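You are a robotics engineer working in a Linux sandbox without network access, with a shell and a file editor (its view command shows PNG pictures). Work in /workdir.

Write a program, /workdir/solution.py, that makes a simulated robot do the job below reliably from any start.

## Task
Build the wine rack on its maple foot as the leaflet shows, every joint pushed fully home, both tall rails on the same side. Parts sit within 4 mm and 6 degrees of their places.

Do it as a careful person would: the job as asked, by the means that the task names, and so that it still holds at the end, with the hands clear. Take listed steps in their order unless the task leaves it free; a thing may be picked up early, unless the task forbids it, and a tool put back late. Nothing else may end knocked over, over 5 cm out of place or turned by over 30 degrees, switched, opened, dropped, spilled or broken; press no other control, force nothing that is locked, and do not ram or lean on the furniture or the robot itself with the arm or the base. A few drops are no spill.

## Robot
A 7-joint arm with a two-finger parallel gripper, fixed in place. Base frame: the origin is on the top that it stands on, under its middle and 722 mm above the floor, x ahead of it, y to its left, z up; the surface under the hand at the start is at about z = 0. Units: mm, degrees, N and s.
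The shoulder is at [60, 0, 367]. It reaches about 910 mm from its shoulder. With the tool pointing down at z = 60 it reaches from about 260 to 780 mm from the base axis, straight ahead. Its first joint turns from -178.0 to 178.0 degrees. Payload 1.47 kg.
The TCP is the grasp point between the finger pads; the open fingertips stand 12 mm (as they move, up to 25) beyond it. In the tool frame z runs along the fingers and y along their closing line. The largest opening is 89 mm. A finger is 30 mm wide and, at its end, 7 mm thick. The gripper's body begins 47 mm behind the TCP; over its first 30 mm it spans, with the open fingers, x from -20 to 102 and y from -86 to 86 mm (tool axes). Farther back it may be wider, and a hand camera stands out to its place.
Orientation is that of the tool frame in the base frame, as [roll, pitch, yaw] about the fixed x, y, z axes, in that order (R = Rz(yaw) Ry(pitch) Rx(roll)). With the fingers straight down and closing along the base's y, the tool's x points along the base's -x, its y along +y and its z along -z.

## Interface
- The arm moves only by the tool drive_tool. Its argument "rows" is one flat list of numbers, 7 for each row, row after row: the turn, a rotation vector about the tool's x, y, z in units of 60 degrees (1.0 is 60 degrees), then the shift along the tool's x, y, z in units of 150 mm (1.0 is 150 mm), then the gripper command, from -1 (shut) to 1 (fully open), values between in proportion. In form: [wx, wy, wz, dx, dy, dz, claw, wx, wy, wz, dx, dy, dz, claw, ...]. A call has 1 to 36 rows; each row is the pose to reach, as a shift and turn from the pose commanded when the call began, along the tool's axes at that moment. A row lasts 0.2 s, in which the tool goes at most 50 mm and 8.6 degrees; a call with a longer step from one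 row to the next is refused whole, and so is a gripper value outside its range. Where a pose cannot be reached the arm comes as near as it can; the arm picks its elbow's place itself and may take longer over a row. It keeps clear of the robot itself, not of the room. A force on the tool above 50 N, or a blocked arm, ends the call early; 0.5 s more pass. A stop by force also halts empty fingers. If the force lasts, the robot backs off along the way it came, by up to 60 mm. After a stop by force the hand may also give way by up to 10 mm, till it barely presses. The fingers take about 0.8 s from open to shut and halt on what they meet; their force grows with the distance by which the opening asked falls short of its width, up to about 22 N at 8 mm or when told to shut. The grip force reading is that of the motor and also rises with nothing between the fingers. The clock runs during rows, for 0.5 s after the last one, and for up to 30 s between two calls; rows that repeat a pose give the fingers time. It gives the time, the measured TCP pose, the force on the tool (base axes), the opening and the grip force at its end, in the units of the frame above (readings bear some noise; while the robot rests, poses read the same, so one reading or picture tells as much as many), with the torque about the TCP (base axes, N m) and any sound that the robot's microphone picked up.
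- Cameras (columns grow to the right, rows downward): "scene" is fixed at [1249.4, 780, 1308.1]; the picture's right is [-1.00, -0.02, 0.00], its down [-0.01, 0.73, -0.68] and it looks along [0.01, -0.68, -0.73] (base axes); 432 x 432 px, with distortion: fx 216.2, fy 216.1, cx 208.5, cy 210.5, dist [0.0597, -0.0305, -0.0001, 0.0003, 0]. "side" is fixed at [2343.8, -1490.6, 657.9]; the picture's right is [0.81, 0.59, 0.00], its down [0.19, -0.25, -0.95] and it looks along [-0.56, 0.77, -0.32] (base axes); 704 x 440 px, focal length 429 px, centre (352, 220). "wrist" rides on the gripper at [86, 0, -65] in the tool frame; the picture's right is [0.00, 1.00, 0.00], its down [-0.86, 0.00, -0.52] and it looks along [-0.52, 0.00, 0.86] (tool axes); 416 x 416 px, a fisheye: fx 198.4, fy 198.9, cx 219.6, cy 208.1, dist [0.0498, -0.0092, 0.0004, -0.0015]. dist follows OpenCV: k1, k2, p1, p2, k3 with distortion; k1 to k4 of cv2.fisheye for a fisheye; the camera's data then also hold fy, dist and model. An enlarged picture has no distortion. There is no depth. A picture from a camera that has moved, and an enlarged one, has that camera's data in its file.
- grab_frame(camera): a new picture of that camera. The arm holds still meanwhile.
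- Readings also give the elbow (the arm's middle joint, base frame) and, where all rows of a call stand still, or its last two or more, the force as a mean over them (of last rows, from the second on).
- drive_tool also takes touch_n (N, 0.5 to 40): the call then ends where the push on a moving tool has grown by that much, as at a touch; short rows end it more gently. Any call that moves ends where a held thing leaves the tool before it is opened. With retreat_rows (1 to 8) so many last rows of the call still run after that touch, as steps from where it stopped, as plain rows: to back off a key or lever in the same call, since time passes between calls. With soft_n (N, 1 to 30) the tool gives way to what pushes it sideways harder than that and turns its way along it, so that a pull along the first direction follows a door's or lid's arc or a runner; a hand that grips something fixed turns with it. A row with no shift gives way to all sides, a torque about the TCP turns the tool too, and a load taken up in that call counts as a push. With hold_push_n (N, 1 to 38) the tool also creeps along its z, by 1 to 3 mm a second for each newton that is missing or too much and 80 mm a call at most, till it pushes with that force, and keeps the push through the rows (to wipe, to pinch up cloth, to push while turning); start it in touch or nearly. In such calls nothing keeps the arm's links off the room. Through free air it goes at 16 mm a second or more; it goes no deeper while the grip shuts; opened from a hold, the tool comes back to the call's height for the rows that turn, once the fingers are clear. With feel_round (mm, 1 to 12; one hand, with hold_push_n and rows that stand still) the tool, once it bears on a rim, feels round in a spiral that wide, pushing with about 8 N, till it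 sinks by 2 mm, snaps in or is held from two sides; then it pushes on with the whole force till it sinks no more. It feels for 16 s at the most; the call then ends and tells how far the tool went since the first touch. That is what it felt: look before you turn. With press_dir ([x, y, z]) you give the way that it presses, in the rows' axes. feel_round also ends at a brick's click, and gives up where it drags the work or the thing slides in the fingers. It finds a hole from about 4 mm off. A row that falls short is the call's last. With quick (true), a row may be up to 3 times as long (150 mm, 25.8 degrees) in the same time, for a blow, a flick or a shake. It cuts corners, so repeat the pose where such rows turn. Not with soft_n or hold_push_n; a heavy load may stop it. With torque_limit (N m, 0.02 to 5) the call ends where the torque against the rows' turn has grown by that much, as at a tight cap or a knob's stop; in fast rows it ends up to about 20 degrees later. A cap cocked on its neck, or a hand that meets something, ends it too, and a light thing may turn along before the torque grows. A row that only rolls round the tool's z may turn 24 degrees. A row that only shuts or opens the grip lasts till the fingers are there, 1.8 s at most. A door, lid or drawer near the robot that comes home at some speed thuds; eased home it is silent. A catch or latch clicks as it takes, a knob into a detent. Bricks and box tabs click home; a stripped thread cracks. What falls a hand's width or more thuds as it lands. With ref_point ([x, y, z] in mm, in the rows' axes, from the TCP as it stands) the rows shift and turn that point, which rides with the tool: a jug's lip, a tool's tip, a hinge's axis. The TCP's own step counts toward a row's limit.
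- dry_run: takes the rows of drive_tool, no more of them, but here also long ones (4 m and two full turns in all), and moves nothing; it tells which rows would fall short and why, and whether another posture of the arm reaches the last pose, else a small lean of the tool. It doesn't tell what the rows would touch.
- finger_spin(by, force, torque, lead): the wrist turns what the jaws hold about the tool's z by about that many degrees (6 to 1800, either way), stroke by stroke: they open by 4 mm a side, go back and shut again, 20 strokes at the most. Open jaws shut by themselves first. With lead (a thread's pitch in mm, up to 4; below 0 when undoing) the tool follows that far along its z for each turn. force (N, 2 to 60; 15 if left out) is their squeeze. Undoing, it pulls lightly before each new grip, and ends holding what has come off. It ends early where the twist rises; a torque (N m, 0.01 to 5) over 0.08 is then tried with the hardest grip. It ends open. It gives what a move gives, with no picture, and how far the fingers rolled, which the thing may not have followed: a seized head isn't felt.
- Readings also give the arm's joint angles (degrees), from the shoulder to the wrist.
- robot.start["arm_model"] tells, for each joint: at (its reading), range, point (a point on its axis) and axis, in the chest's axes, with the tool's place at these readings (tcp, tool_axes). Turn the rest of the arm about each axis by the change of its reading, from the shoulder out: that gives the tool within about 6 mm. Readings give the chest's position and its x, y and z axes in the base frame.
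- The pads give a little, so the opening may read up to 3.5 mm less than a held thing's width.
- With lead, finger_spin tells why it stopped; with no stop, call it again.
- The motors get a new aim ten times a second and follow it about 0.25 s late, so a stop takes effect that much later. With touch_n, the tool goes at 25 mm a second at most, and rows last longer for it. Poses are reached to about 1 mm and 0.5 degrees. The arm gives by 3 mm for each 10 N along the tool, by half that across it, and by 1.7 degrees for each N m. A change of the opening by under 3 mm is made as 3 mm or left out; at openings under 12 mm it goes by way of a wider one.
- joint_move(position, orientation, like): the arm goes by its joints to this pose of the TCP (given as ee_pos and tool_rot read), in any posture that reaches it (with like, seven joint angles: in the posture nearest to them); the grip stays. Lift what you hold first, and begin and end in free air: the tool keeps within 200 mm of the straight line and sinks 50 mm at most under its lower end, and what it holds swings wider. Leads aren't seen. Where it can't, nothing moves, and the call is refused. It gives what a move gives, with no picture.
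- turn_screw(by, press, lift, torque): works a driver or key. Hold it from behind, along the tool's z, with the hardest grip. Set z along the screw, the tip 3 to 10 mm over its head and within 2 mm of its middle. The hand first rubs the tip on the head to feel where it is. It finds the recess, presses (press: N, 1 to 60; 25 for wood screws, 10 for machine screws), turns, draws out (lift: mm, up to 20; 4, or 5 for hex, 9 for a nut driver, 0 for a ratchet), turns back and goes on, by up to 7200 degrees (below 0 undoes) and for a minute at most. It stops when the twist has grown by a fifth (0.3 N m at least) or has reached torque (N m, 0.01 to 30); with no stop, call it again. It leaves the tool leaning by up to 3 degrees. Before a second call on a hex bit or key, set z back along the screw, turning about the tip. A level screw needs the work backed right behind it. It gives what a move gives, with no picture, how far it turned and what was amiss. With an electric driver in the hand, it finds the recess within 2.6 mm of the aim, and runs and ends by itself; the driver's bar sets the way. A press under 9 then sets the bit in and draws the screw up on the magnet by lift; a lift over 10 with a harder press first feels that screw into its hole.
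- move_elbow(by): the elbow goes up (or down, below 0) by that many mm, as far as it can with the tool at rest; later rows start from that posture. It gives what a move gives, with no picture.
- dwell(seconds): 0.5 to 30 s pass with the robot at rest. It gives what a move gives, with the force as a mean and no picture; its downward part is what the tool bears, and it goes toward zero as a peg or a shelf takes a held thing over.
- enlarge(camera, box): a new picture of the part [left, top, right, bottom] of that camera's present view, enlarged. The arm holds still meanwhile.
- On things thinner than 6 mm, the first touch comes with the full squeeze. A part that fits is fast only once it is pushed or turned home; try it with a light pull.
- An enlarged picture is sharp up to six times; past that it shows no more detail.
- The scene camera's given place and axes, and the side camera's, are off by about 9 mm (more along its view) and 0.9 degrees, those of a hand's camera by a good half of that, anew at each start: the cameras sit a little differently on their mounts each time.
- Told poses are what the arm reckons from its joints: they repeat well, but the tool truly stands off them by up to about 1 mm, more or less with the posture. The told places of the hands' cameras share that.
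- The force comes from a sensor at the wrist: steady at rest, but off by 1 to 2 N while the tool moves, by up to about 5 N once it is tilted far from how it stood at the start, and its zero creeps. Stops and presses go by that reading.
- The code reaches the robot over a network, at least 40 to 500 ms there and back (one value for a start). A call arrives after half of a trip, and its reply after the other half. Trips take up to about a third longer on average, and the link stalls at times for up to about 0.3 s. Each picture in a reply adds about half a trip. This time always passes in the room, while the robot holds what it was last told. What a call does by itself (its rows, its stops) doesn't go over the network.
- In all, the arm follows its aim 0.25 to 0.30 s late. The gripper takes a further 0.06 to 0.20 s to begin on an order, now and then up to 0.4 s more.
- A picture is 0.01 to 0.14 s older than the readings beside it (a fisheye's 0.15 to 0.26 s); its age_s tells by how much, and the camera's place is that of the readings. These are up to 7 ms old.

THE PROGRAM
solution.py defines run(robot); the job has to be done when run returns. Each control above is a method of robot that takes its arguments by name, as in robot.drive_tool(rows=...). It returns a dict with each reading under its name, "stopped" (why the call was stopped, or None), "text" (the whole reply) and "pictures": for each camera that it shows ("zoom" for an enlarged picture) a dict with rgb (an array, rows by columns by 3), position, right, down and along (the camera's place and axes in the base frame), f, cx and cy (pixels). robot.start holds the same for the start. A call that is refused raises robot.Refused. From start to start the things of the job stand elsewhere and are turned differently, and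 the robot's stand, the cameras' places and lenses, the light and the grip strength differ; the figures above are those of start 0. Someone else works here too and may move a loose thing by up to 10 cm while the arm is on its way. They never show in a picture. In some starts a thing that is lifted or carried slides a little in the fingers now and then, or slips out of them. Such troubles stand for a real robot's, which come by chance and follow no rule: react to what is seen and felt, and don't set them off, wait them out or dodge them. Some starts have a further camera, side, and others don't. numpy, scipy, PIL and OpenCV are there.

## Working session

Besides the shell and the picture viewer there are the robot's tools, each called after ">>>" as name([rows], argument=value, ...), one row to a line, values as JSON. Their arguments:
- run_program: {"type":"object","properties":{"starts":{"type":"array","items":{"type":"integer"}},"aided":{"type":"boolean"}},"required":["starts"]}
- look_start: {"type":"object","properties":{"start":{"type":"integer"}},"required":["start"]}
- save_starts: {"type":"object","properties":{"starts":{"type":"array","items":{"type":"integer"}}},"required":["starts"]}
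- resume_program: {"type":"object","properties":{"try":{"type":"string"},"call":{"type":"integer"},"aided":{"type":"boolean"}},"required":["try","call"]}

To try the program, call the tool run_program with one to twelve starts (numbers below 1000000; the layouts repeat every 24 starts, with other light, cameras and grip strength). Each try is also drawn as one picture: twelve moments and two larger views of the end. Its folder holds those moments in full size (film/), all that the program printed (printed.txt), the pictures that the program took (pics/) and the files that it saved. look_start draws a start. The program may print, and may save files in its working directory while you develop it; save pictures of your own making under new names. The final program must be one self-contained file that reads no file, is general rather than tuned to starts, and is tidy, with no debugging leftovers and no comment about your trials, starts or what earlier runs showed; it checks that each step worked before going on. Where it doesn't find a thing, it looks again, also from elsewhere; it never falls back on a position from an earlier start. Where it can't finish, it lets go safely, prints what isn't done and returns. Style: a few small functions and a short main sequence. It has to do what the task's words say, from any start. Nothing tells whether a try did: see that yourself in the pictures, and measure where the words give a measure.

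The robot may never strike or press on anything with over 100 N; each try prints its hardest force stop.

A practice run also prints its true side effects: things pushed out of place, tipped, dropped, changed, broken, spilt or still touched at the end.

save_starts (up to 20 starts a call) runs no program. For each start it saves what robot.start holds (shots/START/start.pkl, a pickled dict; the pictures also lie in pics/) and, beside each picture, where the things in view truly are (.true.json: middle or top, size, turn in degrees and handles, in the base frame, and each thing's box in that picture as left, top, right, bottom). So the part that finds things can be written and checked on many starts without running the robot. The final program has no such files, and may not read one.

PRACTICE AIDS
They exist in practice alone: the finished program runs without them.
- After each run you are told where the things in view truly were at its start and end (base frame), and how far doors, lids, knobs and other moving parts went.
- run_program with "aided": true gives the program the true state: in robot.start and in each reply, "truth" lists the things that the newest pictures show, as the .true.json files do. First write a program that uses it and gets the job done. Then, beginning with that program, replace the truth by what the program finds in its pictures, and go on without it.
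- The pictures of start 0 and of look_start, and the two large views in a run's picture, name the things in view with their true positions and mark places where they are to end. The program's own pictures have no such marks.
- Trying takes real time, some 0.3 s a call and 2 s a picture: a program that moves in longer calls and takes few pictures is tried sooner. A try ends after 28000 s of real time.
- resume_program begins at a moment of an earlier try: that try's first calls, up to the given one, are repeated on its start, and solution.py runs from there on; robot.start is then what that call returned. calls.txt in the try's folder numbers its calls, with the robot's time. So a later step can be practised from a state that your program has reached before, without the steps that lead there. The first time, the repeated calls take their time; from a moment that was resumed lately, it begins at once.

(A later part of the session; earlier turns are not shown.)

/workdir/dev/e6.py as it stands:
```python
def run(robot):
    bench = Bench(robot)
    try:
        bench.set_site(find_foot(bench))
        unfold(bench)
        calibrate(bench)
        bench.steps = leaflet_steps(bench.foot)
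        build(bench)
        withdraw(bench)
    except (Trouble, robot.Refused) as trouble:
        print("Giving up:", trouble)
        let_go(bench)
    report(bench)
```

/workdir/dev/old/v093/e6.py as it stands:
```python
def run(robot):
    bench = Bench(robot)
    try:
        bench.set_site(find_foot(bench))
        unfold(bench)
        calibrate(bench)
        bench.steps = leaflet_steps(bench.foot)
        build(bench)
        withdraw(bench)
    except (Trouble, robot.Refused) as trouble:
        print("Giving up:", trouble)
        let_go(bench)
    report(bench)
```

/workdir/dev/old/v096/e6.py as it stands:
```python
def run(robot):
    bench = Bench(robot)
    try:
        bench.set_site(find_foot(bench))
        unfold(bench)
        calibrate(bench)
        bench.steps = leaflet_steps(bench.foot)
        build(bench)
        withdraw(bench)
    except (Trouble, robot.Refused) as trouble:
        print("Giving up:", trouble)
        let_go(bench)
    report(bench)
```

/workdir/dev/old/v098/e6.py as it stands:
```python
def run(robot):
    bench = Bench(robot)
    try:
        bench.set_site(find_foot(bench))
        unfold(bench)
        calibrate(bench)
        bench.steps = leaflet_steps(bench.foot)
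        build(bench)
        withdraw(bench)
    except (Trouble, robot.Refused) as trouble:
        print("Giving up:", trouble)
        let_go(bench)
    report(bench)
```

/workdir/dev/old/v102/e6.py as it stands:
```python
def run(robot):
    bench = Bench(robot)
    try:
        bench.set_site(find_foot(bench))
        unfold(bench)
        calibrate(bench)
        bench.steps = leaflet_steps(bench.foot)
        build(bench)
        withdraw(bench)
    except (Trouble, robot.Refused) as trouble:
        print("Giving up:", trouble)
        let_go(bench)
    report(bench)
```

```bash
cd /workdir && cp solution.py dev/old/final_106.py && mkdir -p dev/old/v106 && cp dev/p[0-7]*.py dev/e6.py dev/old/v106/ && sed -n 1,420p solution.py
```

```text
"""Builds the wine rack: lower rails, posts, runners, upper rails, finials. Units: mm, degrees, N."""
from collections import namedtuple
from copy import copy
from functools import lru_cache
from itertools import accumulate, compress, islice, permutations, product

import cv2
import numpy as np
from scipy.ndimage import gaussian_filter, map_coordinates
from scipy.optimize import least_squares
from scipy.sparse.csgraph import dijkstra
from scipy.spatial.transform import Rotation

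X, Y, Z = np.eye(3)
inverse = np.linalg.inv
length = np.linalg.norm


class Trouble(Exception):
    """A step did not go as it should."""


# ---------------------------------------------------------------- geometry

def frame(at=(0, 0, 0), yaw=0.0, pitch=0.0, roll=0.0):
    """A 4 x 4 pose from a place and angles."""
    pose = np.eye(4)
    pose[:3, :3] = Rotation.from_euler("xyz", [roll, pitch, yaw], degrees=True).as_matrix()
    pose[:3, 3] = at
    return pose


def angles_of(pose):
    """Roll, pitch and yaw."""
    return Rotation.from_matrix(pose[:3, :3]).as_euler("xyz", degrees=True)


def nudge(step):
    """A pose from a shift and a rotation vector."""
    pose = np.eye(4)
    pose[:3, :3] = cv2.Rodrigues(np.radians(np.asarray(step[3:], float)))[0]
    pose[:3, 3] = step[:3]
    return pose


def between(a, b):
    """The shift and rotation vector that lead from pose a to pose b, in a's axes."""
    relative = inverse(a) @ b
    return np.r_[relative[:3, 3], Rotation.from_matrix(relative[:3, :3]).as_rotvec(degrees=True)]


def apply(pose, points):
    return np.asarray(points, float) @ pose[:3, :3].T + pose[:3, 3]


def shifted(pose, by):
    pose = pose.copy()
    pose[:3, 3] += by
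    return pose


def raised(pose, by):
    return shifted(pose, Z * by)


def backed(tool, by):
    return tool @ frame(-Z * by)


def unit(v):
    return v / np.maximum(length(v, axis=-1, keepdims=True), 1e-9)


def heading(v):
    return np.degrees(np.arctan2(v[1], v[0]))


def wrap(angle):
    return (angle + 180) % 360 - 180


def downward(at, yaw, pitch=0.0):
    """A tool pose with the camera's side towards yaw; pitch swings the fingers to that side."""
    return frame(at, yaw, roll=180) @ frame(pitch=pitch)


def box(x, y, z):
    """A box from its spans, as the pose of its middle and its half sizes."""
    spans = np.array([x, y, z], float)
    return frame(spans.mean(1)), np.ptp(spans, axis=1) / 2


def around(at, half):
    return frame(at), np.full(3, float(half))


def moved_boxes(pose, boxes):
    return [(pose @ middle, half) for middle, half in boxes]


def skin(boxes, gap):
    """Points spread over the faces of boxes."""
    points = []
    for middle, half in boxes:
        grid = np.stack(np.meshgrid(*[np.linspace(-h, h, int(2 * h / gap) + 2) for h in half]), -1).reshape(-1, 3)
        points.append(apply(middle, grid[np.isclose(np.abs(grid), half).any(1)]))
    return np.concatenate(points)


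def nearby(boxes, points, reach):
    """The boxes that come within a reach of the span of the points."""
    if not boxes or not len(points):
        return []
    middles, halves = (np.array(column) for column in zip(*boxes))
    centres, spans = middles[:, :3, 3], np.einsum("nij,nj->ni", np.abs(middles[:, :3, :3]), halves) + reach
    return list(compress(boxes, (np.maximum(points.min(0) - centres, centres - points.max(0)) < spans).all(1)))


def distances(points, boxes, most):
    """How far each point is from the boxes, up to a most that is of interest."""
    squares = np.full(len(points), most ** 2)
    for middle, half in nearby(boxes, points, most):
        gaps = np.maximum(np.abs((points - middle[:3, 3]) @ middle[:3, :3]) - half, 0)
        squares = np.minimum(squares, np.einsum("ij,ij->i", gaps, gaps))
    return np.sqrt(squares)


def clear(points, boxes, margin):
    return distances(points, boxes, margin + 0.1).min() >= margin


def hidden(eye, points, boxes):
    """Which of the points have a box between them and the eye."""
    behind, sights = np.zeros(len(points), bool), (points - eye).T
    for middle, half in nearby(boxes, np.vstack([eye, points]), 0):
        origin, rates = (eye - middle[:3, 3]) @ middle[:3, :3], 1 / (middle[:3, :3].T @ sights + 1e-9)
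        through, either_side = -origin[:, None] * rates, half[:, None] * np.abs(rates)
        behind |= np.maximum((through - either_side).max(0), 0) < np.minimum((through + either_side).min(0), 0.995)
    return behind


# ---------------------------------------------------------------- the robot

PAD_HALF = 15
SWINGS = (0, -28, 28, -42, 42)  # how the elbow may be tilted aside, the best first
STAND = [box((-110, 110), (-100, 100), (0, 68)), box((-130, 138), (-133, 218), (68, 101)),
         box((-10, 130), (-70, 70), (101, 430))]
MAST, MAST_ROOM = (-95, 185), 112  # the pole on the robot's stand, and how far the elbow has to keep from it
RECESS = 215  # how far behind the shelf's edge the elbow would meet the wall
PALM = [box((-22, 22), (-52, 52), (-60, -45)), box((-38, 38), (-52, 52), (-150, -60)),
        box((-58, -32), (-22, 22), (-122, -80)), box((-45, 45), (-45, 45), (-290, -150))]
CAMERA_MOUNT = [box((72, 108), (-15, 15), (-100, -55)), box((38, 90), (-15, 15), (-135, -95))]


def fingertip(width):
    """How far the fingers stand beyond the TCP at an opening."""
    return 24.5 - 12.5 * (width / 89) ** 2.7


@lru_cache(maxsize=None)
def finger_boxes(width):
    tip, boxes = fingertip(width), []
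    for half, thick, z in ((PAD_HALF, 7, (tip - 10, tip)), (16, 13, (tip - 38, tip - 10)),
                           (14, 28, (tip - 55, tip - 38)), (14, 47, (-90, tip - 55))):
        boxes += [box((-half, half), (side * width / 2, side * (width / 2 + thick)), z) for side in (-1, 1)]
    return boxes


@lru_cache(maxsize=None)
def finger_skin(width):
    return skin(finger_boxes(width), 8)


BODY_SKIN = skin(PALM + CAMERA_MOUNT, 14)


class Arm:
    """Kinematics. Postures keep the elbow ahead of the shoulder or low, away from what is behind the robot."""

    def __init__(self, start):
        model = start["arm_model"]
        chest, tool = np.eye(4), np.eye(4)
        chest[:3, :3], chest[:3, 3] = np.transpose(start["chest axes"]), start["chest position"]
        tool[:3, :3], tool[:3, 3] = Rotation.from_matrix(np.transpose(model["tool_axes"])).as_matrix(), model["tcp"]
        self.zero, self.tool = np.array(model["at"]), chest @ tool
        self.points, self.axes = apply(chest, model["point"]), unit(np.array(model["axis"]) @ chest[:3, :3].T)
        self.twists = np.zeros((7, 4, 4))
        self.twists[:, :3, :3] = np.cross(np.eye(3), self.axes[:, None])
        self.twists[:, :3, 3] = np.cross(self.points, self.axes)
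        self.low, self.high = np.array(model["range"]).T + [[12], [-12]]
        self.low[[1, 2, 3, 5]], self.high[2] = (-12, -120, 30, -45), 120  # no elbow far back or stretched out
        self.shoulder, self.shelf = self.points[1], frame([0, 0, 700])

    def chain(self, joints):
        """Each joint's point and axis, and the tool's pose."""
        angles = np.radians(joints - self.zero)[:, None, None]
        links = np.eye(4) + np.sin(angles) * self.twists + (1 - np.cos(angles)) * self.twists @ self.twists
        poses = np.array(list(accumulate(links, np.matmul)))
        points, axes = (np.einsum("nij,nj->ni", poses[:, :3, :3], v) for v in (self.points, self.axes))
        return points + poses[:, :3, 3], axes, poses[-1] @ self.tool

    def solve(self, pose, swing):
        """Joint angles that come nearest to a pose with the elbow's axis tilted by swing, and whether they reach it."""
        bearing = heading(apply(pose, [0, 0, -230]) - self.shoulder)
        twist, third = np.clip(wrap(bearing - heading(pose[:3, 1]) - 90), -150, 150), 80 * np.sign(swing)
        joints = np.array([bearing - third, 25, third, 110, 0, 60, twist])
        for _ in range(20):
            points, axes, tool = self.chain(joints)
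            miss = np.r_[pose[:3, 3] - tool[:3, 3], 200 * cv2.Rodrigues(pose[:3, :3] @ tool[:3, :3].T)[0].ravel()]
            slopes = np.radians(np.c_[np.cross(axes, tool[:3, 3] - points), 200 * axes])
            tilting = np.cross(axes, axes[3])[:, 2] * (np.arange(7) < 3) if swing else np.eye(7)[2]
            tilt = np.degrees(axes[3, 2]) if swing else joints[2]
            rows = np.vstack([slopes.T, 0.03 * tilting, 0.005 * np.eye(7)[4], 0.02 * np.eye(7)])
            step = np.linalg.solve(rows.T @ rows, rows[:8].T @ np.r_[miss, 0.03 * (swing - tilt), -0.005 * joints[4]])
            last, joints = joints, np.clip(joints + step * min(1, 25 / np.abs(step).max()), self.low, self.high)
            if np.abs(joints - last).max() < 0.2:
                break
        return joints, length(miss) < 1

    def posture(self, pose, swing=0):
        """Joint angles for a pose that leave the elbow room, or None."""
        joints, reached = self.solve(pose, swing)
        return joints if reached and self.elbow_room(joints) > (70 if swing else 55) else None

    def hops(self, start, end):
        """Postures on the way to an end, so close that moving the joints or the tool evenly comes to the same."""
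        halfway, span = (start + end) / 2, np.abs(end - start).max()
        first, middle, last = (self.chain(joints)[2] for joints in (start, halfway, end))
        roll, pitch, yaw = angles_of(first) + wrap(angles_of(last) - angles_of(first)) / 2
        gap = between(middle, frame((first + last)[:3, 3] / 2, yaw, pitch, roll))
        if span < 15 or (span < 120 and length(gap[:3]) < 14 and length(gap[3:]) < 4):
            return [end]
        return self.hops(start, halfway) + self.hops(halfway, end)

    def swing_of(self, joints):
        tilt = np.degrees(self.chain(joints)[1][3, 2])
        return min(SWINGS, key=lambda swing: abs(swing - tilt))

    def elbow_room(self, joints):
        """How far the elbow and the bent root of the forearm are from the shelf and from the wall under it."""
        points, axes, _ = self.chain(joints)
        if length(points[3, :2] - MAST) < MAST_ROOM:
            return 0
        root = points[4] + axes[4] * ((points[3] - points[4]) @ axes[4] + 40)
        corners = [points[3] + 45 * axes[3], points[3] - 90 * axes[3], root + 20 * axes[4] - 85 * axes[3], root]
        ahead, _, above = apply(inverse(self.shelf), corners).T
        return min(np.hypot(np.maximum(ahead, 0), np.minimum(above, 0)).min(), ahead.min() + RECESS)


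class Hand:
    """The robot's controls in terms of absolute poses; aim is the pose that was commanded last."""

    def __init__(self, robot):
        self.robot, self.state, self.arm = robot, robot.start, Arm(robot.start)
        self.aim, self.claw = self.pose, 1.0

    @property
    def pose(self):
        roll, pitch, yaw = self.state["tool_rot"]
        return frame(self.state["ee_pos"], yaw, pitch, roll)

    @property
    def joints(self):
        return np.array(self.state["joint angles"])

    @property
    def width(self):
        return self.state["grip_width"]

    @property
    def force(self):
        return np.array(self.state["ft_force"])

    def drive(self, poses, **options):
        """One row for each pose. Tells whether the call was stopped."""
        steps = [between(self.aim, pose) for pose in poses]
        rows = [float(v) for step in steps for v in (*step[3:] / 60, *step[:3] / 150, self.claw)]
        self.state = self.robot.drive_tool(rows=rows, **options)
        self.aim = self.pose if self.state["stopped"] else poses[-1]
        return bool(self.state["stopped"])

    def move(self, *goals, pace=30.0, rest=0, **options):
        """Straight lines through the goals. Tells whether the tool was stopped on the way."""
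        poses = [self.aim]
        for goal in goals:
            start, step = poses[-1], between(poses[-1], goal)
            count = int(np.ceil(max(length(step[:3]) / pace, length(step[3:]) / 6, 1)))
            poses += [start @ nudge(step * i / count) for i in range(1, count + 1)]
        poses = poses[1:] + [poses[-1]] * rest
        return any(self.drive(poses[i:i + 36], **options) for i in range(0, len(poses), 36))

    def rest(self):
        self.state = self.robot.dwell(seconds=0.5)

    def grip(self, width):
        self.claw = float(np.clip(width / 44.4 - 1, -1, 1))
        self.drive([self.aim] * 5)

    def hop(self, joints, pose, gently):
        """Gentle moves are made by rows, but only where the elbow has room to stray and the wrist is well bent."""
        arm, ends = self.arm, (self.joints, joints)
        if gently and all(arm.elbow_room(end) > 90 and not arm.swing_of(end) and end[5] > 20 for end in ends):
            self.move(pose, pace=18)
        else:
            self.state = self.robot.joint_move(position=pose[:3, 3].tolist(), orientation=angles_of(pose).tolist(),
                                               like=joints.tolist())
            self.aim = self.pose if self.state["stopped"] else pose
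        if self.state["stopped"]:
            raise Trouble(f"the arm was stopped on its way: {self.state['stopped']}")

    def swing(self, end, goal=None, gently=False):
        """Goes to a posture, in which goal is the tool's exact pose. Tells whether it got there without straying."""
        for joints in self.arm.hops(self.joints, end):
            last = joints is end and goal is not None
            try:
                self.hop(joints, goal if last else self.arm.chain(joints)[2], gently)
            except self.robot.Refused:
                return False
            if not last and np.abs(self.joints - joints).max() > 20:
                return False
        return True


# ---------------------------------------------------------------- the parts
# A part's origin is the middle of its underside, x runs along it and z is up.
# An edge is a set of rows: point, tangent, and the normals of the two faces that meet there.

def spaced(a, b, gap=3.0):
    count = max(1, round(length(b - a) / gap))
    return a + np.outer((np.arange(count) + 0.5) / count, b - a)


def edge_rows(points, tangent, face, other):
    return np.stack(np.broadcast_arrays(points, tangent, face, other), 1)


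def moved_edges(pose, edges):
    turned = edges @ pose[:3, :3].T
    turned[:, 0] += pose[:3, 3]
    return turned


def slab_edges(profile, thickness):
    """The edges of a board that is cut to a profile in x and z."""
    corners = np.array([[x, 0, z] for x, z in profile], float)
    runs = unit(np.diff(corners, axis=0))
    faces, half, rows = np.cross(runs, Y), Y * thickness / 2, []
    for i, (run, face) in enumerate(zip(runs, faces)):
        rows += [edge_rows(spaced(corners[i], corners[i + 1]) + side * half, run, face, side * Y) for side in (-1, 1)]
        if i and faces[i - 1] @ run < -0.5:
            rows.append(edge_rows(spaced(corners[i] - 0.8 * half, corners[i] + 0.8 * half, 1.5), Y, faces[i - 1], face))
    return np.concatenate(rows)


def radials(gap):
    angles = np.radians(np.arange(0, 360, gap))
    return np.c_[np.cos(angles), np.sin(angles), 0 * angles]


def rim_edges(centre, radius, face, wall):
    """A level circle between a flat face and a round wall, whose normal is given as outward and upward."""
    out = radials(7.5 if radius > 8 else 15)
    return edge_rows(centre + radius * out, np.cross(Z, out), face, out * wall[0] + Z * wall[1])


def lathe_surface(*profiles):
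    """Points and normals, ring by ring, of a part that is turned to profiles of radius and height."""
    rings = []
    for corners in map(np.array, profiles):
        for a, b in zip(corners, corners[1:]):
            inward, up = unit(b - a)
            rings += [[radius * radials(6) + z * Z, up * radials(6) - inward * Z] for radius, z in spaced(a, b)]
    return np.swapaxes(rings, 0, 1)


def mirrored(corners):
    return [(-x, z) for x, z in corners[::-1]]


def rail_edges(height, half, depth):
    radius = (half ** 2 + depth ** 2) / (2 * depth)
    angles = np.linspace(-1, 1, 13) * np.arcsin(half / radius)
    top = [(x + radius * np.sin(a), height - depth + radius * (1 - np.cos(a)))
           for x, a in product((-84.6, 0, 84.6), angles)]
    end = [(144.7, height), (152.7, height - 8.5), (152.7, 0), (144, 0), (144, 13), (116, 13), (116, 0), (0, 0)]
    return slab_edges(mirrored(end) + top + end, 12)


def bar_edges():
    end = [(53.5, 26), (53.5, 13), (66.5, 13), (66.5, 26), (110, 26), (110, 0), (0, 0)]
    holes = [rim_edges([x, 0, 13 + 13 * up], 5.5, up * Z, (0, up)) for x, up in product((-93, 93), (-1, 1))]
    return np.concatenate([slab_edges(mirrored(end) + end, 24), *holes])


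class Shape:
    """Boxes to keep clear of, and what to see a part by: its hue, its edges and, if it is turned, its round surface."""

    def __init__(self, name, boxes, hue=None, edges=None, surface=None):
        self.name, self.boxes, self.hue, self.edges, self.surface = name, boxes, hue, edges, surface
        self.skin, self.turned = skin(boxes, 8), surface is not None
        self.height, self.radius = self.skin[:, 2].max(), self.skin[:, 1].max()
        self.centre = Z * self.height / 2

    @property
    def top_edges(self):
        return self.edges[self.edges[:, 0, 2] > self.height - 0.2]

    def outline(self, eye, up):
        """Points, tangents and outward directions of the edges and contours that the eye sees, in the part's frame.
        The lower edges of a board are left out, as they lie among its shadows."""
        facing = np.einsum("nij,nj->ni", self.edges[:, 2:], unit(eye - self.edges[:, 0]))
        out = unit(self.edges[:, 2:].sum(1))
        grazing = (facing.min(1) >= 0.02) & (facing.min(1) <= 0.1)
        seen = (facing.max(1) > 0.12) & ~grazing & (self.turned | (out @ up > -0.3))
        rows = [np.stack([self.edges[seen, 0], self.edges[seen, 1], out[seen]])]
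        if self.turned:
            front = np.pad((self.surface[1] * (eye - self.surface[0])).sum(2) > 0, ((1, 1), (0, 0)), "edge")
            within = front[2:] & front[:-2] & (np.roll(front, 1, 1) & np.roll(front, -1, 1))[1:-1]
            points, normals = self.surface[:, front[1:-1] & ~within]
            rows.append([points, unit(np.cross(normals, eye - points)), normals])
```

View /workdir/runs/106_start6014/film.png

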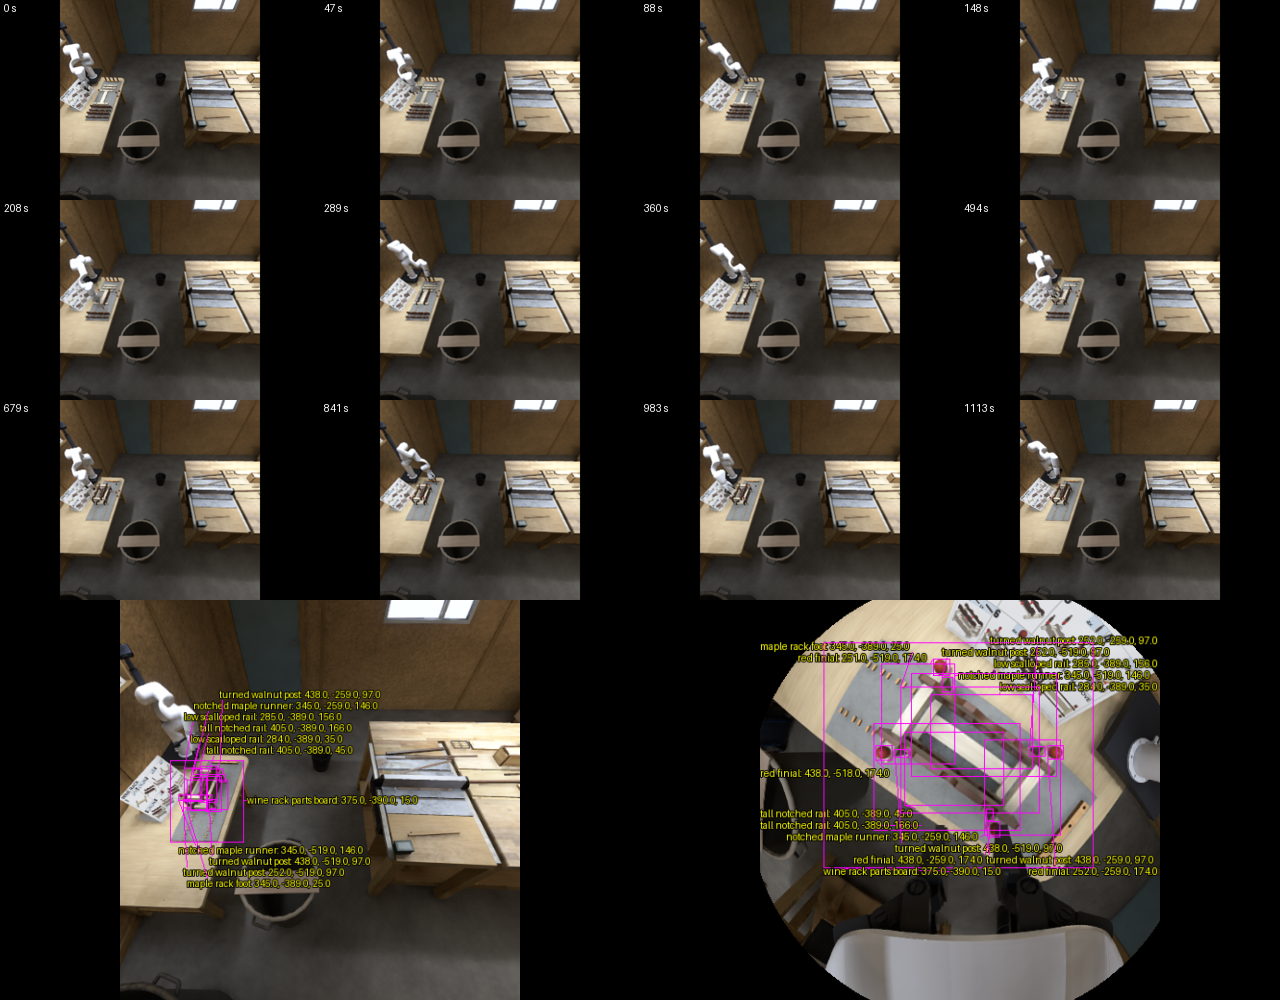

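```bash
cd /workdir && sed -n 420,860p solution.py
```

```text
            rows.append([points, unit(np.cross(normals, eye - points)), normals])
        return np.concatenate(rows, 1)


# A hue is the least and the most of green over red and of blue over red, where the board counts as grey.
RED, WALNUT, MAPLE = ((0, 0), (0.63, 0.7)), ((0.5, 0), (0.87, 0.9)), ((0.92, 0.79), (1, 0.93))
RAIL_X, POST_X, BAR_Y, STOREY = 60, 93, 130, 121
TALL = Shape("tall rail", [box((-153, 153), (-6, 6), (0, 66.6))], WALNUT, rail_edges(66.6, 16, 14.6))
LOW = Shape("low rail", [box((-153, 153), (-6, 6), (0, 47))], WALNUT, rail_edges(47, 31.7, 13.7))
RUNNER = Shape("runner", [box((-110, 110), (-12, 12), (0, 26))], MAPLE, bar_edges())
BAR = Shape("bar of the foot", RUNNER.boxes, MAPLE, RUNNER.top_edges)
SPINE = box((-25, 25), (-118, 118), (0, 14))
FOOT = Shape("foot", [box((-110, 110), (y - 12, y + 12), (0, 26)) for y in (-BAR_Y, BAR_Y)] + [SPINE],
             MAPLE, np.concatenate([moved_edges(frame(y * Y), BAR.edges) for y in (-BAR_Y, BAR_Y)]))
POST = Shape("post", [box((-11.3, 11.3), (-11.3, 11.3), (16, 111)), box((-5, 5), (-5, 5), (0, 150))], WALNUT,
             np.concatenate([rim_edges(16 * Z, 9.9, -Z, (1, 0)), rim_edges(111 * Z, 9.9, Z, (1, 0)),
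                             rim_edges(150 * Z, 3.2, Z, (0.83, 0.55))]),
             lathe_surface([(9.8, 16), (11.3, 63.5), (9.8, 111)], [(4.9, 122), (4.9, 146)]))
FINIAL = Shape("finial", [box((-12, 12), (-12, 12), (0, 30))], RED,
               np.concatenate([rim_edges(0 * Z, 12, -Z, (1, 0)), rim_edges(0 * Z, 5.4, -Z, (0, -1))]),
               lathe_surface([(12, 0)] + [(12 * np.cos(a), 14 + 16 * np.sin(a)) for a in np.radians(range(0, 90, 8))]))


class Part:
    def __init__(self, shape, pose):
        self.shape, self.pose, self.fitted = shape, pose, False

    @property
    def boxes(self):
        return moved_boxes(self.pose, self.shape.boxes)

    @property
    def skin(self):
        return apply(self.pose, self.shape.skin)

    @property
    def middle(self):
        return apply(self.pose, self.shape.centre)

    @property
    def upright(self):
        return self.pose[2, 2] > 0.9


def boxes_of(parts):
    return [b for part in parts for b in part.boxes]


# ---------------------------------------------------------------- seeing

CELL, VOXEL, SWELL = 2.5, 5, 0.25

# support is the share of a part's edge points that are in place, evidence is how many more of them are than are not
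Fit = namedtuple("Fit", "pose support evidence")


class View:
    """A picture with its lens, the camera's pose, and the boxes that block its sight."""

    def __init__(self, picture, camera, blockers):
        self.image = cv2.GaussianBlur(picture["rgb"].astype(np.float32), (0, 0), 0.7)
        self.camera, self.blockers = camera, blockers
        self.focal = np.array([picture["f"], picture.get("fy", picture["f"])])
        self.centre = np.array([picture["cx"], picture["cy"]]) - 0.5
        self.fisheye = list(picture["dist"]) if picture.get("model") == "fisheye" else None

    def project(self, points, camera=None):
        camera = self.camera if camera is None else camera
        local = (points - camera[:3, 3]) @ camera[:3, :3]
        if self.fisheye is None:
            scale = 1 / np.maximum(local[..., 2], 1e-3)
        else:
            radius = np.maximum(np.hypot(local[..., 0], local[..., 1]), 1e-6)
            angle = np.minimum(np.arctan2(radius, local[..., 2]), 1.6)
            scale = angle * np.polyval([*self.fisheye[::-1], 1], angle ** 2) / radius
        return local[..., :2] * scale[..., None] * self.focal + self.centre

    def shows(self, points, others=()):
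        eye, pixels = self.camera[:3, 3], self.project(points)
        seen = ((pixels > 3) & (pixels < np.array(self.image.shape[1::-1]) - 4)).all(-1)
        seen &= unit(points - eye) @ self.camera[:3, 2] > 0.48
        seen[seen] = ~hidden(eye, points[seen], [*self.blockers, *others])
        return seen

    def covers(self, grid):
        """What it shows of a grid, judged at every third point."""
        coarse = self.shows(grid[1::3, 1::3]).astype(np.uint8)
        return cv2.resize(coarse, grid.shape[1::-1], interpolation=cv2.INTER_NEAREST)

    def sample(self, pixels):
        grid = pixels.astype(np.float32)
        return cv2.remap(self.image, grid[..., 0], grid[..., 1], cv2.INTER_LINEAR)


def told_pose(picture):
    pose = frame(picture["position"])
    pose[:3, :3] = Rotation.from_matrix(np.transpose([picture["right"], picture["down"], picture["along"]])).as_matrix()
    return pose


class Eye:
    """The hand's camera; mount is how it truly sits, relative to its told place on the tool."""

    def __init__(self, hand):
        self.hand, self.mount, self.fixtures = hand, np.eye(4), []
        picture = hand.robot.start["pictures"]["wrist"]
        self.place = inverse(hand.pose) @ told_pose(picture)
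        self.lens = self.view(picture)

    def view(self, picture):
        tool, blockers = self.hand.pose, finger_boxes(round(self.hand.width)) + PALM[:2]
        return View(picture, tool @ self.place @ self.mount, moved_boxes(tool, blockers) + self.fixtures)

    def wide(self):
        self.hand.rest()
        return self.view(self.hand.robot.grab_frame(camera="wrist")["pictures"]["wrist"])

    def close(self, points):
        """An enlarged picture round the points."""
        pixels = self.lens.project(np.asarray(points), self.hand.pose @ self.place @ self.mount).clip(0, 416)
        low, high = pixels.min(0), pixels.max(0)
        half = np.clip((high - low).max() / 2 + 8, 35, 130)
        centre = np.clip((low + high) / 2, half, 416 - half)
        window = [int(v) for v in (*(centre - half), *(centre + half))]
        return self.view(self.hand.robot.enlarge(camera="wrist", box=window)["pictures"]["zoom"])


def match_edges(view, points, tangents, reach):
    """For each model point the best edge across it: pixel, normal, pixels per mm, and whether there is one."""
    pixels = view.project(points)
    along = unit(view.project(points + 0.1 * tangents) - pixels)
    normal = along[:, ::-1] * [1, -1]
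    across = unit(np.cross(tangents, points - view.camera[:3, 3]))
    scale = length(view.project(points + across) - pixels, axis=1)
    window = np.maximum(reach * scale, 2.0)[:, None]
    offsets = np.arange(-np.ceil(window.max()) - 2, np.ceil(window.max()) + 2.1, 0.5)
    line = pixels[:, None] + offsets[:, None] * normal[:, None]
    colours = sum(view.sample(line + k * along[:, None]) for k in (-2, -1, 0, 1, 2)) / 5
    slope = length(colours[:, 4:] - colours[:, :-4], axis=2) / 2 / np.sqrt((colours[:, 2:-2].mean(2) + 20) / 120)
    offsets = offsets[2:-2]
    peak = (slope[:, 1:-1] >= slope[:, :-2]) & (slope[:, 1:-1] > slope[:, 2:])
    nearness = np.clip(1 - 0.7 * (offsets[1:-1] / window) ** 2, 0, 1) * (np.abs(offsets[1:-1]) <= window)
    merit = peak * np.sqrt(slope[:, 1:-1]) * nearness
    rows, best = np.arange(len(points)), merit.argmax(1) + 1
    left, top, right = (slope[rows, best + k] for k in (-1, 0, 1))
    offset = offsets[best] + 0.25 * (left - right) / np.minimum(left - 2 * top + right, -1e-6)
    found = (merit.max(1) > 0) & (top > 2.5)
    return pixels + np.where(found, offset, 0)[:, None] * normal, normal, scale, found


def refine(shape, pose, views, slack, reaches=(5, 3, 2, 1, 1), others=(), pivot=0 * Z):
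    """Fits a part to the edges in the views. slack is how far each coordinate of its pose is in doubt, turning about
    pivot; a seventh unknown is how much stouter it looks. Gives a Fit."""
    prior, step = np.array([*slack, SWELL], float), np.zeros(7)
    free, centred, back = np.flatnonzero(prior), pose @ frame(pivot), frame(-np.asarray(pivot))

    def misses(trial):
        part = centred @ nudge(trial[:6]) @ back
        return np.concatenate([((view.project(apply(part, points + trial[6] * out)) - pixels) * normal).sum(1) / size
                               for view, points, out, pixels, normal, size, _ in matches])

    for reach in reaches:
        matches = []
        for view in views:
            outline = shape.outline(apply(inverse(pose), view.camera[:3, 3]), pose[2, :3])
            points, tangents, out = outline[:, view.shows(apply(pose, outline[0]), others)]
            if len(points) > 3:
                found = match_edges(view, apply(pose, points + step[6] * out), tangents @ pose[:3, :3].T, reach)
                matches.append((view, points, out, *found))
        if not matches:
            return Fit(pose, 0.0, -np.inf)
        scale, found = (np.concatenate([match[k] for match in matches]) for k in (5, 6))
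        spread, miss = np.maximum(0.3 * reach, 0.6 / scale), misses(step)
        slopes = np.transpose([(misses(step + 0.01 * np.eye(7)[k]) - miss) / 0.01 for k in free])
        for _ in range(4):
            weight = found / (1 + (miss / spread) ** 2) ** 2 / spread ** 2 / 4
            change = np.linalg.solve(slopes.T * weight @ slopes + np.diag(prior[free] ** -2),
                                     -slopes.T @ (weight * miss) - step[free] * prior[free] ** -2)
            step[free] += change
            miss = miss + slopes @ change
        pose = centred @ nudge(step[:6]) @ back
    good = found & (np.abs(miss) < np.maximum(0.6, 1.2 / scale))
    return Fit(pose, float(good.sum() / (len(good) + 3)), 2 * good.sum() - len(good))


def level_grid(area, height, border=0):
    """Points at one height over an area, which is a box, and over a border of so many cells round it."""
    middle, half = area
    x, y = np.meshgrid(*(CELL * np.arange(-n, n + 1) for n in (half[:2] / CELL).astype(int) + border))
    return apply(middle, np.dstack([x, y, np.full_like(x, height - middle[2, 3])]))


def edge_field(view, grid):
    """The directions of the edges in a view, laid onto a level grid as doubled angles, and what it shows of it."""
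    image, seen = cv2.GaussianBlur(view.sample(view.project(grid)), (0, 0), 0.6), view.covers(grid)
    gx, gy = (cv2.Sobel(image, cv2.CV_32F, k, 1 - k) / 8 for k in (1, 0))
    xx, yy, xy = (gx * gx).sum(2), (gy * gy).sum(2), (gx * gy).sum(2)
    field = np.dstack([xx - yy, 2 * xy]) / (xx + yy + 0.6 * (image.mean(2) + 20))[..., None]
    return cv2.GaussianBlur(field * seen[..., None], (0, 0), 0.7), seen


def peaks(score, count, apart):
    """Rows and columns of the highest scores."""
    score, found = score.astype(np.float32), []
    for _ in range(count):
        found.append(np.unravel_index(score.argmax(), score.shape))
        cv2.circle(score, (int(found[-1][1]), int(found[-1][0])), apart, -1, -1)
    return found


def by_edges(shape, views, area, base, count):
    """Upright poses on a level base at which the shape's top edges fit the views best, with their scores."""
    edges, yaws = shape.top_edges, np.arange(0, 180, 2.0)
    pad = int(length(edges[:, 0, :2], axis=1).max() / CELL) + 2
    grid = level_grid(area, base + shape.height, pad)
    fields, seen = zip(*(edge_field(view, grid) for view in views))
    field, scores = (sum(fields) / np.maximum(sum(seen), 1)[..., None]).astype(np.float32), []
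    for yaw in yaws:
        turned = moved_edges(frame(yaw=yaw), edges)
        cells = np.round(turned[:, 0, :2] / CELL).astype(int) + pad
        angle = 2 * np.arctan2(turned[:, 1, 1], turned[:, 1, 0])
        stencil = np.zeros((2 * pad + 1, 2 * pad + 1, 2), np.float32)
        np.add.at(stencil, (cells[:, 1], cells[:, 0]), -np.c_[np.cos(angle), np.sin(angle)] / len(edges))
        scores.append(cv2.matchTemplate(field, stencil, cv2.TM_CCORR))
    score, yaw = np.max(scores, 0), yaws[np.argmax(scores, 0)] + heading(area[0][:3, 0])
    return [(frame([*grid[row + pad, column + pad, :2], base], yaw[row, column]), float(score[row, column]))
            for row, column in peaks(score, count, 3)]


def by_colour(shape, volume, count):
    """Middles and angles (roll, pitch, yaw) at which a shape best fills a volume, found by a swarm of guesses."""
    core = skin([(middle, half - 4) for middle, half in shape.boxes], 14) - shape.centre
    spread = [0, 90, 180] if shape.turned else [90, 30, 180]
    volume, random = volume.copy(), np.random.default_rng(0)

    def cells(states, points):
        turned = Rotation.from_euler("xyz", states[:, 3:], degrees=True).as_matrix() @ points.T
        return np.moveaxis(turned + states[:, :3, None], 1, 0) / VOXEL

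    def scores(states):
        return map_coordinates(smooth, cells(states, core), order=1).mean(1)
    for _ in range(count):
        smooth = gaussian_filter(volume, 0.7)
        seeds = np.argwhere(smooth > 0.25) * VOXEL
        if not len(seeds):
            return
        states = np.c_[random.choice(seeds, 2000), random.uniform(-1, 1, (2000, 3)) * spread]
        score = scores(states)
        for size in np.geomspace(10, 1, 30):
            trials = states + random.normal(size=states.shape) * size * [1, 1, 1, 2 * (not shape.turned), 0.7, 0.7]
            states, score = np.r_[states, trials], np.r_[score, scores(trials)]
            best = np.argsort(-score)[:int(150 * size)]
            states, score = states[best], score[best]
        taken = np.round(cells(states[:1], np.r_[core, shape.skin - shape.centre])[:, 0]).astype(int)
        for step in product((-1, 0, 1), repeat=3):
            volume.flat[np.ravel_multi_index(taken + np.c_[list(step)], volume.shape, "clip")] = 0
        if score[0] > 0.1:
            yield states[0, :3], states[0, 3:]


# ---------------------------------------------------------------- the bench, and getting about over it

BOARD_TOP = 12
BOARD = box((-130, 190), (-400, 400), (-BOARD_TOP, 0))  # these are in the frame of the foot
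SHELF_EDGE, INLAND = (-335, 0, 688), (50, 270, np.inf)
WALL = [box((-900, -590), (-1500, 1500), (0, 1500)), box((-590, SHELF_EDGE[0]), (-1500, 1500), (SHELF_EDGE[2], 1500))]
HOLDERS = [box((-97, 157), (351, 385), (0, 18))] + [box((x - 11, x + 11), (y - 15, y + 15), (0, 10))
                                                    for x, y in product((-50, 110), (-195, -251, -307, -363))]
SHEET, SHEET_LEAN = (420, 297), -27
BEHIND_BOARD = moved_boxes(frame([-162, 0, -BOARD_TOP], pitch=SHEET_LEAN),  # where the leaflet may lean
                           [box((-250, 0), (-360, 130), (0, 300)), box((-250, -45), (130, 250), (0, 320))])
UNSEEN = Shape("unseen things", [box((-130, 190), (-400, 400), (0, 165))])
TABLE = box((-1500, 1500), (-1500, 1500), (-50, 0))
FOOT_VIEWS = ((-80, 40, 0), (0, 0, -60), (80, 60, -20), (0, 60, 40),  # the hand's turn and its place over the foot
              (-50, 20, -30), (50, 30, 10), (-25, 50, 20), (25, 20, -40))


def leaning(arm, pose, angle):
    """A tool pose with the fingers swung towards the robot."""
    return nudge([*pose[:3, 3], *angle * unit(np.cross(Z, pose[:3, 3] - arm.shoulder))]) @ shifted(pose, -pose[:3, 3])


def detours(arm, pose):
    """Poses above and round a pose."""
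    yield backed(pose, 60)
    for i, (x, y, z, lean) in enumerate(np.random.default_rng(0).uniform([-1, -1, 0, -1], 1, (70, 4))):
        yield shifted(leaning(arm, pose, 25 * lean), (60 + 3 * i) * np.array([x, y, 1.2 * z]))


class Bench:
    """The robot, and what it knows of the things in front of it."""

    def __init__(self, robot):
        self.hand = Hand(robot)
        self.eye = Eye(self.hand)
        self.foot, self.site, self.parts, self.leaflet = None, None, [], []
        self.held, self.hold, self.in_hand, self.sag, self.swings = None, None, None, 0, SWINGS
        self.steps, self.parked, self.setbacks = [], [], 0

    def set_site(self, foot):
        self.foot, self.site = Part(FOOT, foot), foot
        self.foot.fitted = True
        self.parts = [self.foot, Part(UNSEEN, foot)]
        self.eye.fixtures, self.leaflet = moved_boxes(foot, [BOARD] + HOLDERS), moved_boxes(foot, BEHIND_BOARD)
        self.hand.arm.shelf = foot @ frame(SHELF_EDGE)

    def floor(self, at):
        """The height of the board or the table at places."""
        return BOARD_TOP * (np.abs(apply(inverse(self.site @ BOARD[0]), at)) < BOARD[1])[..., :2].all(-1)

    def inward(self, at):
        """The shifts that bring places in from the table's edges, to where a thing that falls stays on it."""
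        local = apply(inverse(self.site), at)
        return (np.minimum(local, INLAND) - local) @ self.site[:3, :3].T

    def others(self, *skipped):
        return boxes_of(part for part in self.parts if part not in (self.held, *skipped) and part.shape is not UNSEEN)

    def obstacles(self, *skipped):
        fixtures = STAND + [TABLE] + moved_boxes(self.site, WALL) + self.eye.fixtures + self.leaflet
        return fixtures + boxes_of(part for part in self.parts if part not in (self.held, *skipped))

    @property
    def rack(self):
        return [part for part in self.parts if part.fitted]

    def open_slots(self):
        """The empty slots of the leaflet's first step that is not done."""
        return next(filter(None, ([slot for slot in step if not slot.part] for step in self.steps)), [])

    def loose(self, *shapes):
        return [part for part in self.parts if part.shape in shapes and not part.fitted]

    def bulk(self, width):
        """Points on the hand and its load; sag is how much lower than thought the load may hang."""
        load = [apply(self.in_hand, self.held.shape.skin - sag * Z) for sag in {0, self.sag} if self.held]
        return np.concatenate([BODY_SKIN, finger_skin(round(width)), *load])

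    def leg_is_clear(self, start, end, ends, width):
        """Whether the hand and its load stay clear on a move by the joints, more widely away from the route's ends."""
        points, obstacles, span, arm = self.bulk(width), self.obstacles(), np.abs(end - start), self.hand.arm
        elbow_margin = min(40, arm.elbow_room(self.hand.joints) - 3)
        for share in np.linspace(1, 0, int(span.max() / 3) + 3, endpoint=False) if span.any() else [1]:
            joints = start + share * (end - start)
            tool = arm.chain(joints)[2]
            margin = min(22, 2 + 0.15 * length(ends - tool[:3, 3], axis=1).min())
            if not clear(apply(tool, points), obstacles, margin) or arm.elbow_room(joints) < elbow_margin:
                return False
        return True

    def route(self, start, end, width):
        """Postures that lead from one posture to another: straight there, or the shortest clear way through detours."""
        arm, stops = self.hand.arm, [start, end]
        ends = np.array([arm.chain(joints)[2][:3, 3] for joints in stops])

        @lru_cache(maxsize=None)
        def passable(a, b):
            return self.leg_is_clear(stops[a], stops[b], ends, width)
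        if not passable(1, 1):
            return None
        if passable(0, 1):
            return [end]
        for origin in (start, end):
            for pose, swing in product(detours(arm, arm.chain(origin)[2]), {0, arm.swing_of(origin)}):
                if (joints := arm.posture(pose, swing)) is not None and self.leg_is_clear(joints, joints, ends, width):
                    stops.append(joints)
        places = np.array([[*arm.chain(joints)[2][:3, 3], *3 * joints] for joints in stops])
        costs = length(places[:, None] - places, axis=2) + 150
        if self.held:
            costs += 5 * length(self.inward(places[:, :3]), axis=1)
        for _ in range(600):
            before, path = dijkstra(costs, indices=0, return_predecessors=True)[1], [1]
            while path[0] > 0:
                path.insert(0, before[path[0]])
            if path[0] < 0:
                break
            blocked = next((leg for leg in zip(path, path[1:]) if not passable(*leg)), None)
            if not blocked:
                return [stops[i] for i in path[1:]]
            costs[blocked] = np.inf
        return None

    def go(self, goal, swing=0):
        """Goes to a goal if there is a clear way, and tells whether it did. Where the arm strays, it plans anew."""
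        hand, end, rolls = self.hand, self.hand.arm.posture(goal, swing), self.held and self.held.shape.turned
        for gently in (rolls, rolls, False, False):
            if end is None or not (stops := self.route(hand.joints, end, hand.width)):
                break
            if all(hand.swing(joints, goal if joints is end else None, gently) for joints in stops):
                return True
        return False

    def travel(self, *goals, swings=SWINGS):
        """Goes to the first of the goals that there is a clear way to, with the elbow up if that can be done."""
        if not any(self.go(goal, swing) for swing, goal in product(swings, goals)):
            raise Trouble("there is no clear way")

    def back_away(self):
        """Takes the hand out of a tight place by touch, the way that leaves it the most room."""
        hand, obstacles = self.hand, self.obstacles()
        points = apply(hand.pose, self.bulk(hand.width))

        def room(way):
            return sum(distances(points + far * way, obstacles, 20).sum() for far in (10, 25, 40, 60))
        if not clear(points, obstacles, 2):
            way = max([Z, -hand.pose[:3, 2], *unit(radials(45) + Z)], key=room)
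            hand.move(shifted(hand.aim, 60 * way), touch_n=8)

    def pass_by(self, pose):
        """Takes the load to a pose, or a little above it, if there is ample room. Tells whether it did."""
        hand, points, vias = self.hand, self.bulk(self.hand.width), []
        for up, angle in product((0, 20, 40), (0, 10, 20, 30)):
            via = raised(leaning(hand.arm, pose, angle), up)
            if clear(apply(via, points), self.obstacles(), 18) and (joints := hand.arm.posture(via)) is not None:
                if self.leg_is_clear(hand.joints, joints, np.array([hand.aim[:3, 3], via[:3, 3]]), hand.width):
                    return self.go(via)
                vias.append(via)
        return any(map(self.go, vias[:1]))

    def carry(self, goal, swing):
        """Brings the load to a goal. One that can roll keeps over the board, off the rack and the table's edge."""
        along = self.site[:3, 1]
        far = np.clip((self.hand.aim - goal)[:3, 3] @ along, -320, 320)
        for share in np.linspace(1, 0, round(abs(far) / 160), endpoint=False) if self.held.shape.turned else ():
            via = shifted(goal, share * far * along)
            if (np.abs(apply(inverse(self.foot.pose), via[:3, 3])[:2]) > (RAIL_X + 10, BAR_Y + 30)).any():
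                self.pass_by(via)
        there, self.sag = self.sag and self.go(goal, swing), 0
        if not there:
            self.travel(goal, swings=[swing])

    def viewpoints(self, target):
        """Tool poses that point the camera at a target, those with a free view first; other ones after each setback."""
        bearing, camera, poses = heading(target - self.hand.arm.shoulder), self.eye.place[:3, 3], []
        for pitch, turn in product((16, 0, -16, -32), np.roll([0, 45, -45, 90, -90], -(self.setbacks // 2))):
            pose = downward([0, 0, 0], bearing + turn, pitch)
            poses.append(shifted(pose, target - apply(pose, camera + 340 * unit(np.array([-0.28, 0, 1])))))
        return sorted(poses, key=lambda pose: hidden(apply(pose, camera), target[None] + 30 * Z, self.others())[0])


def sight_foot(bench, view, area):
```

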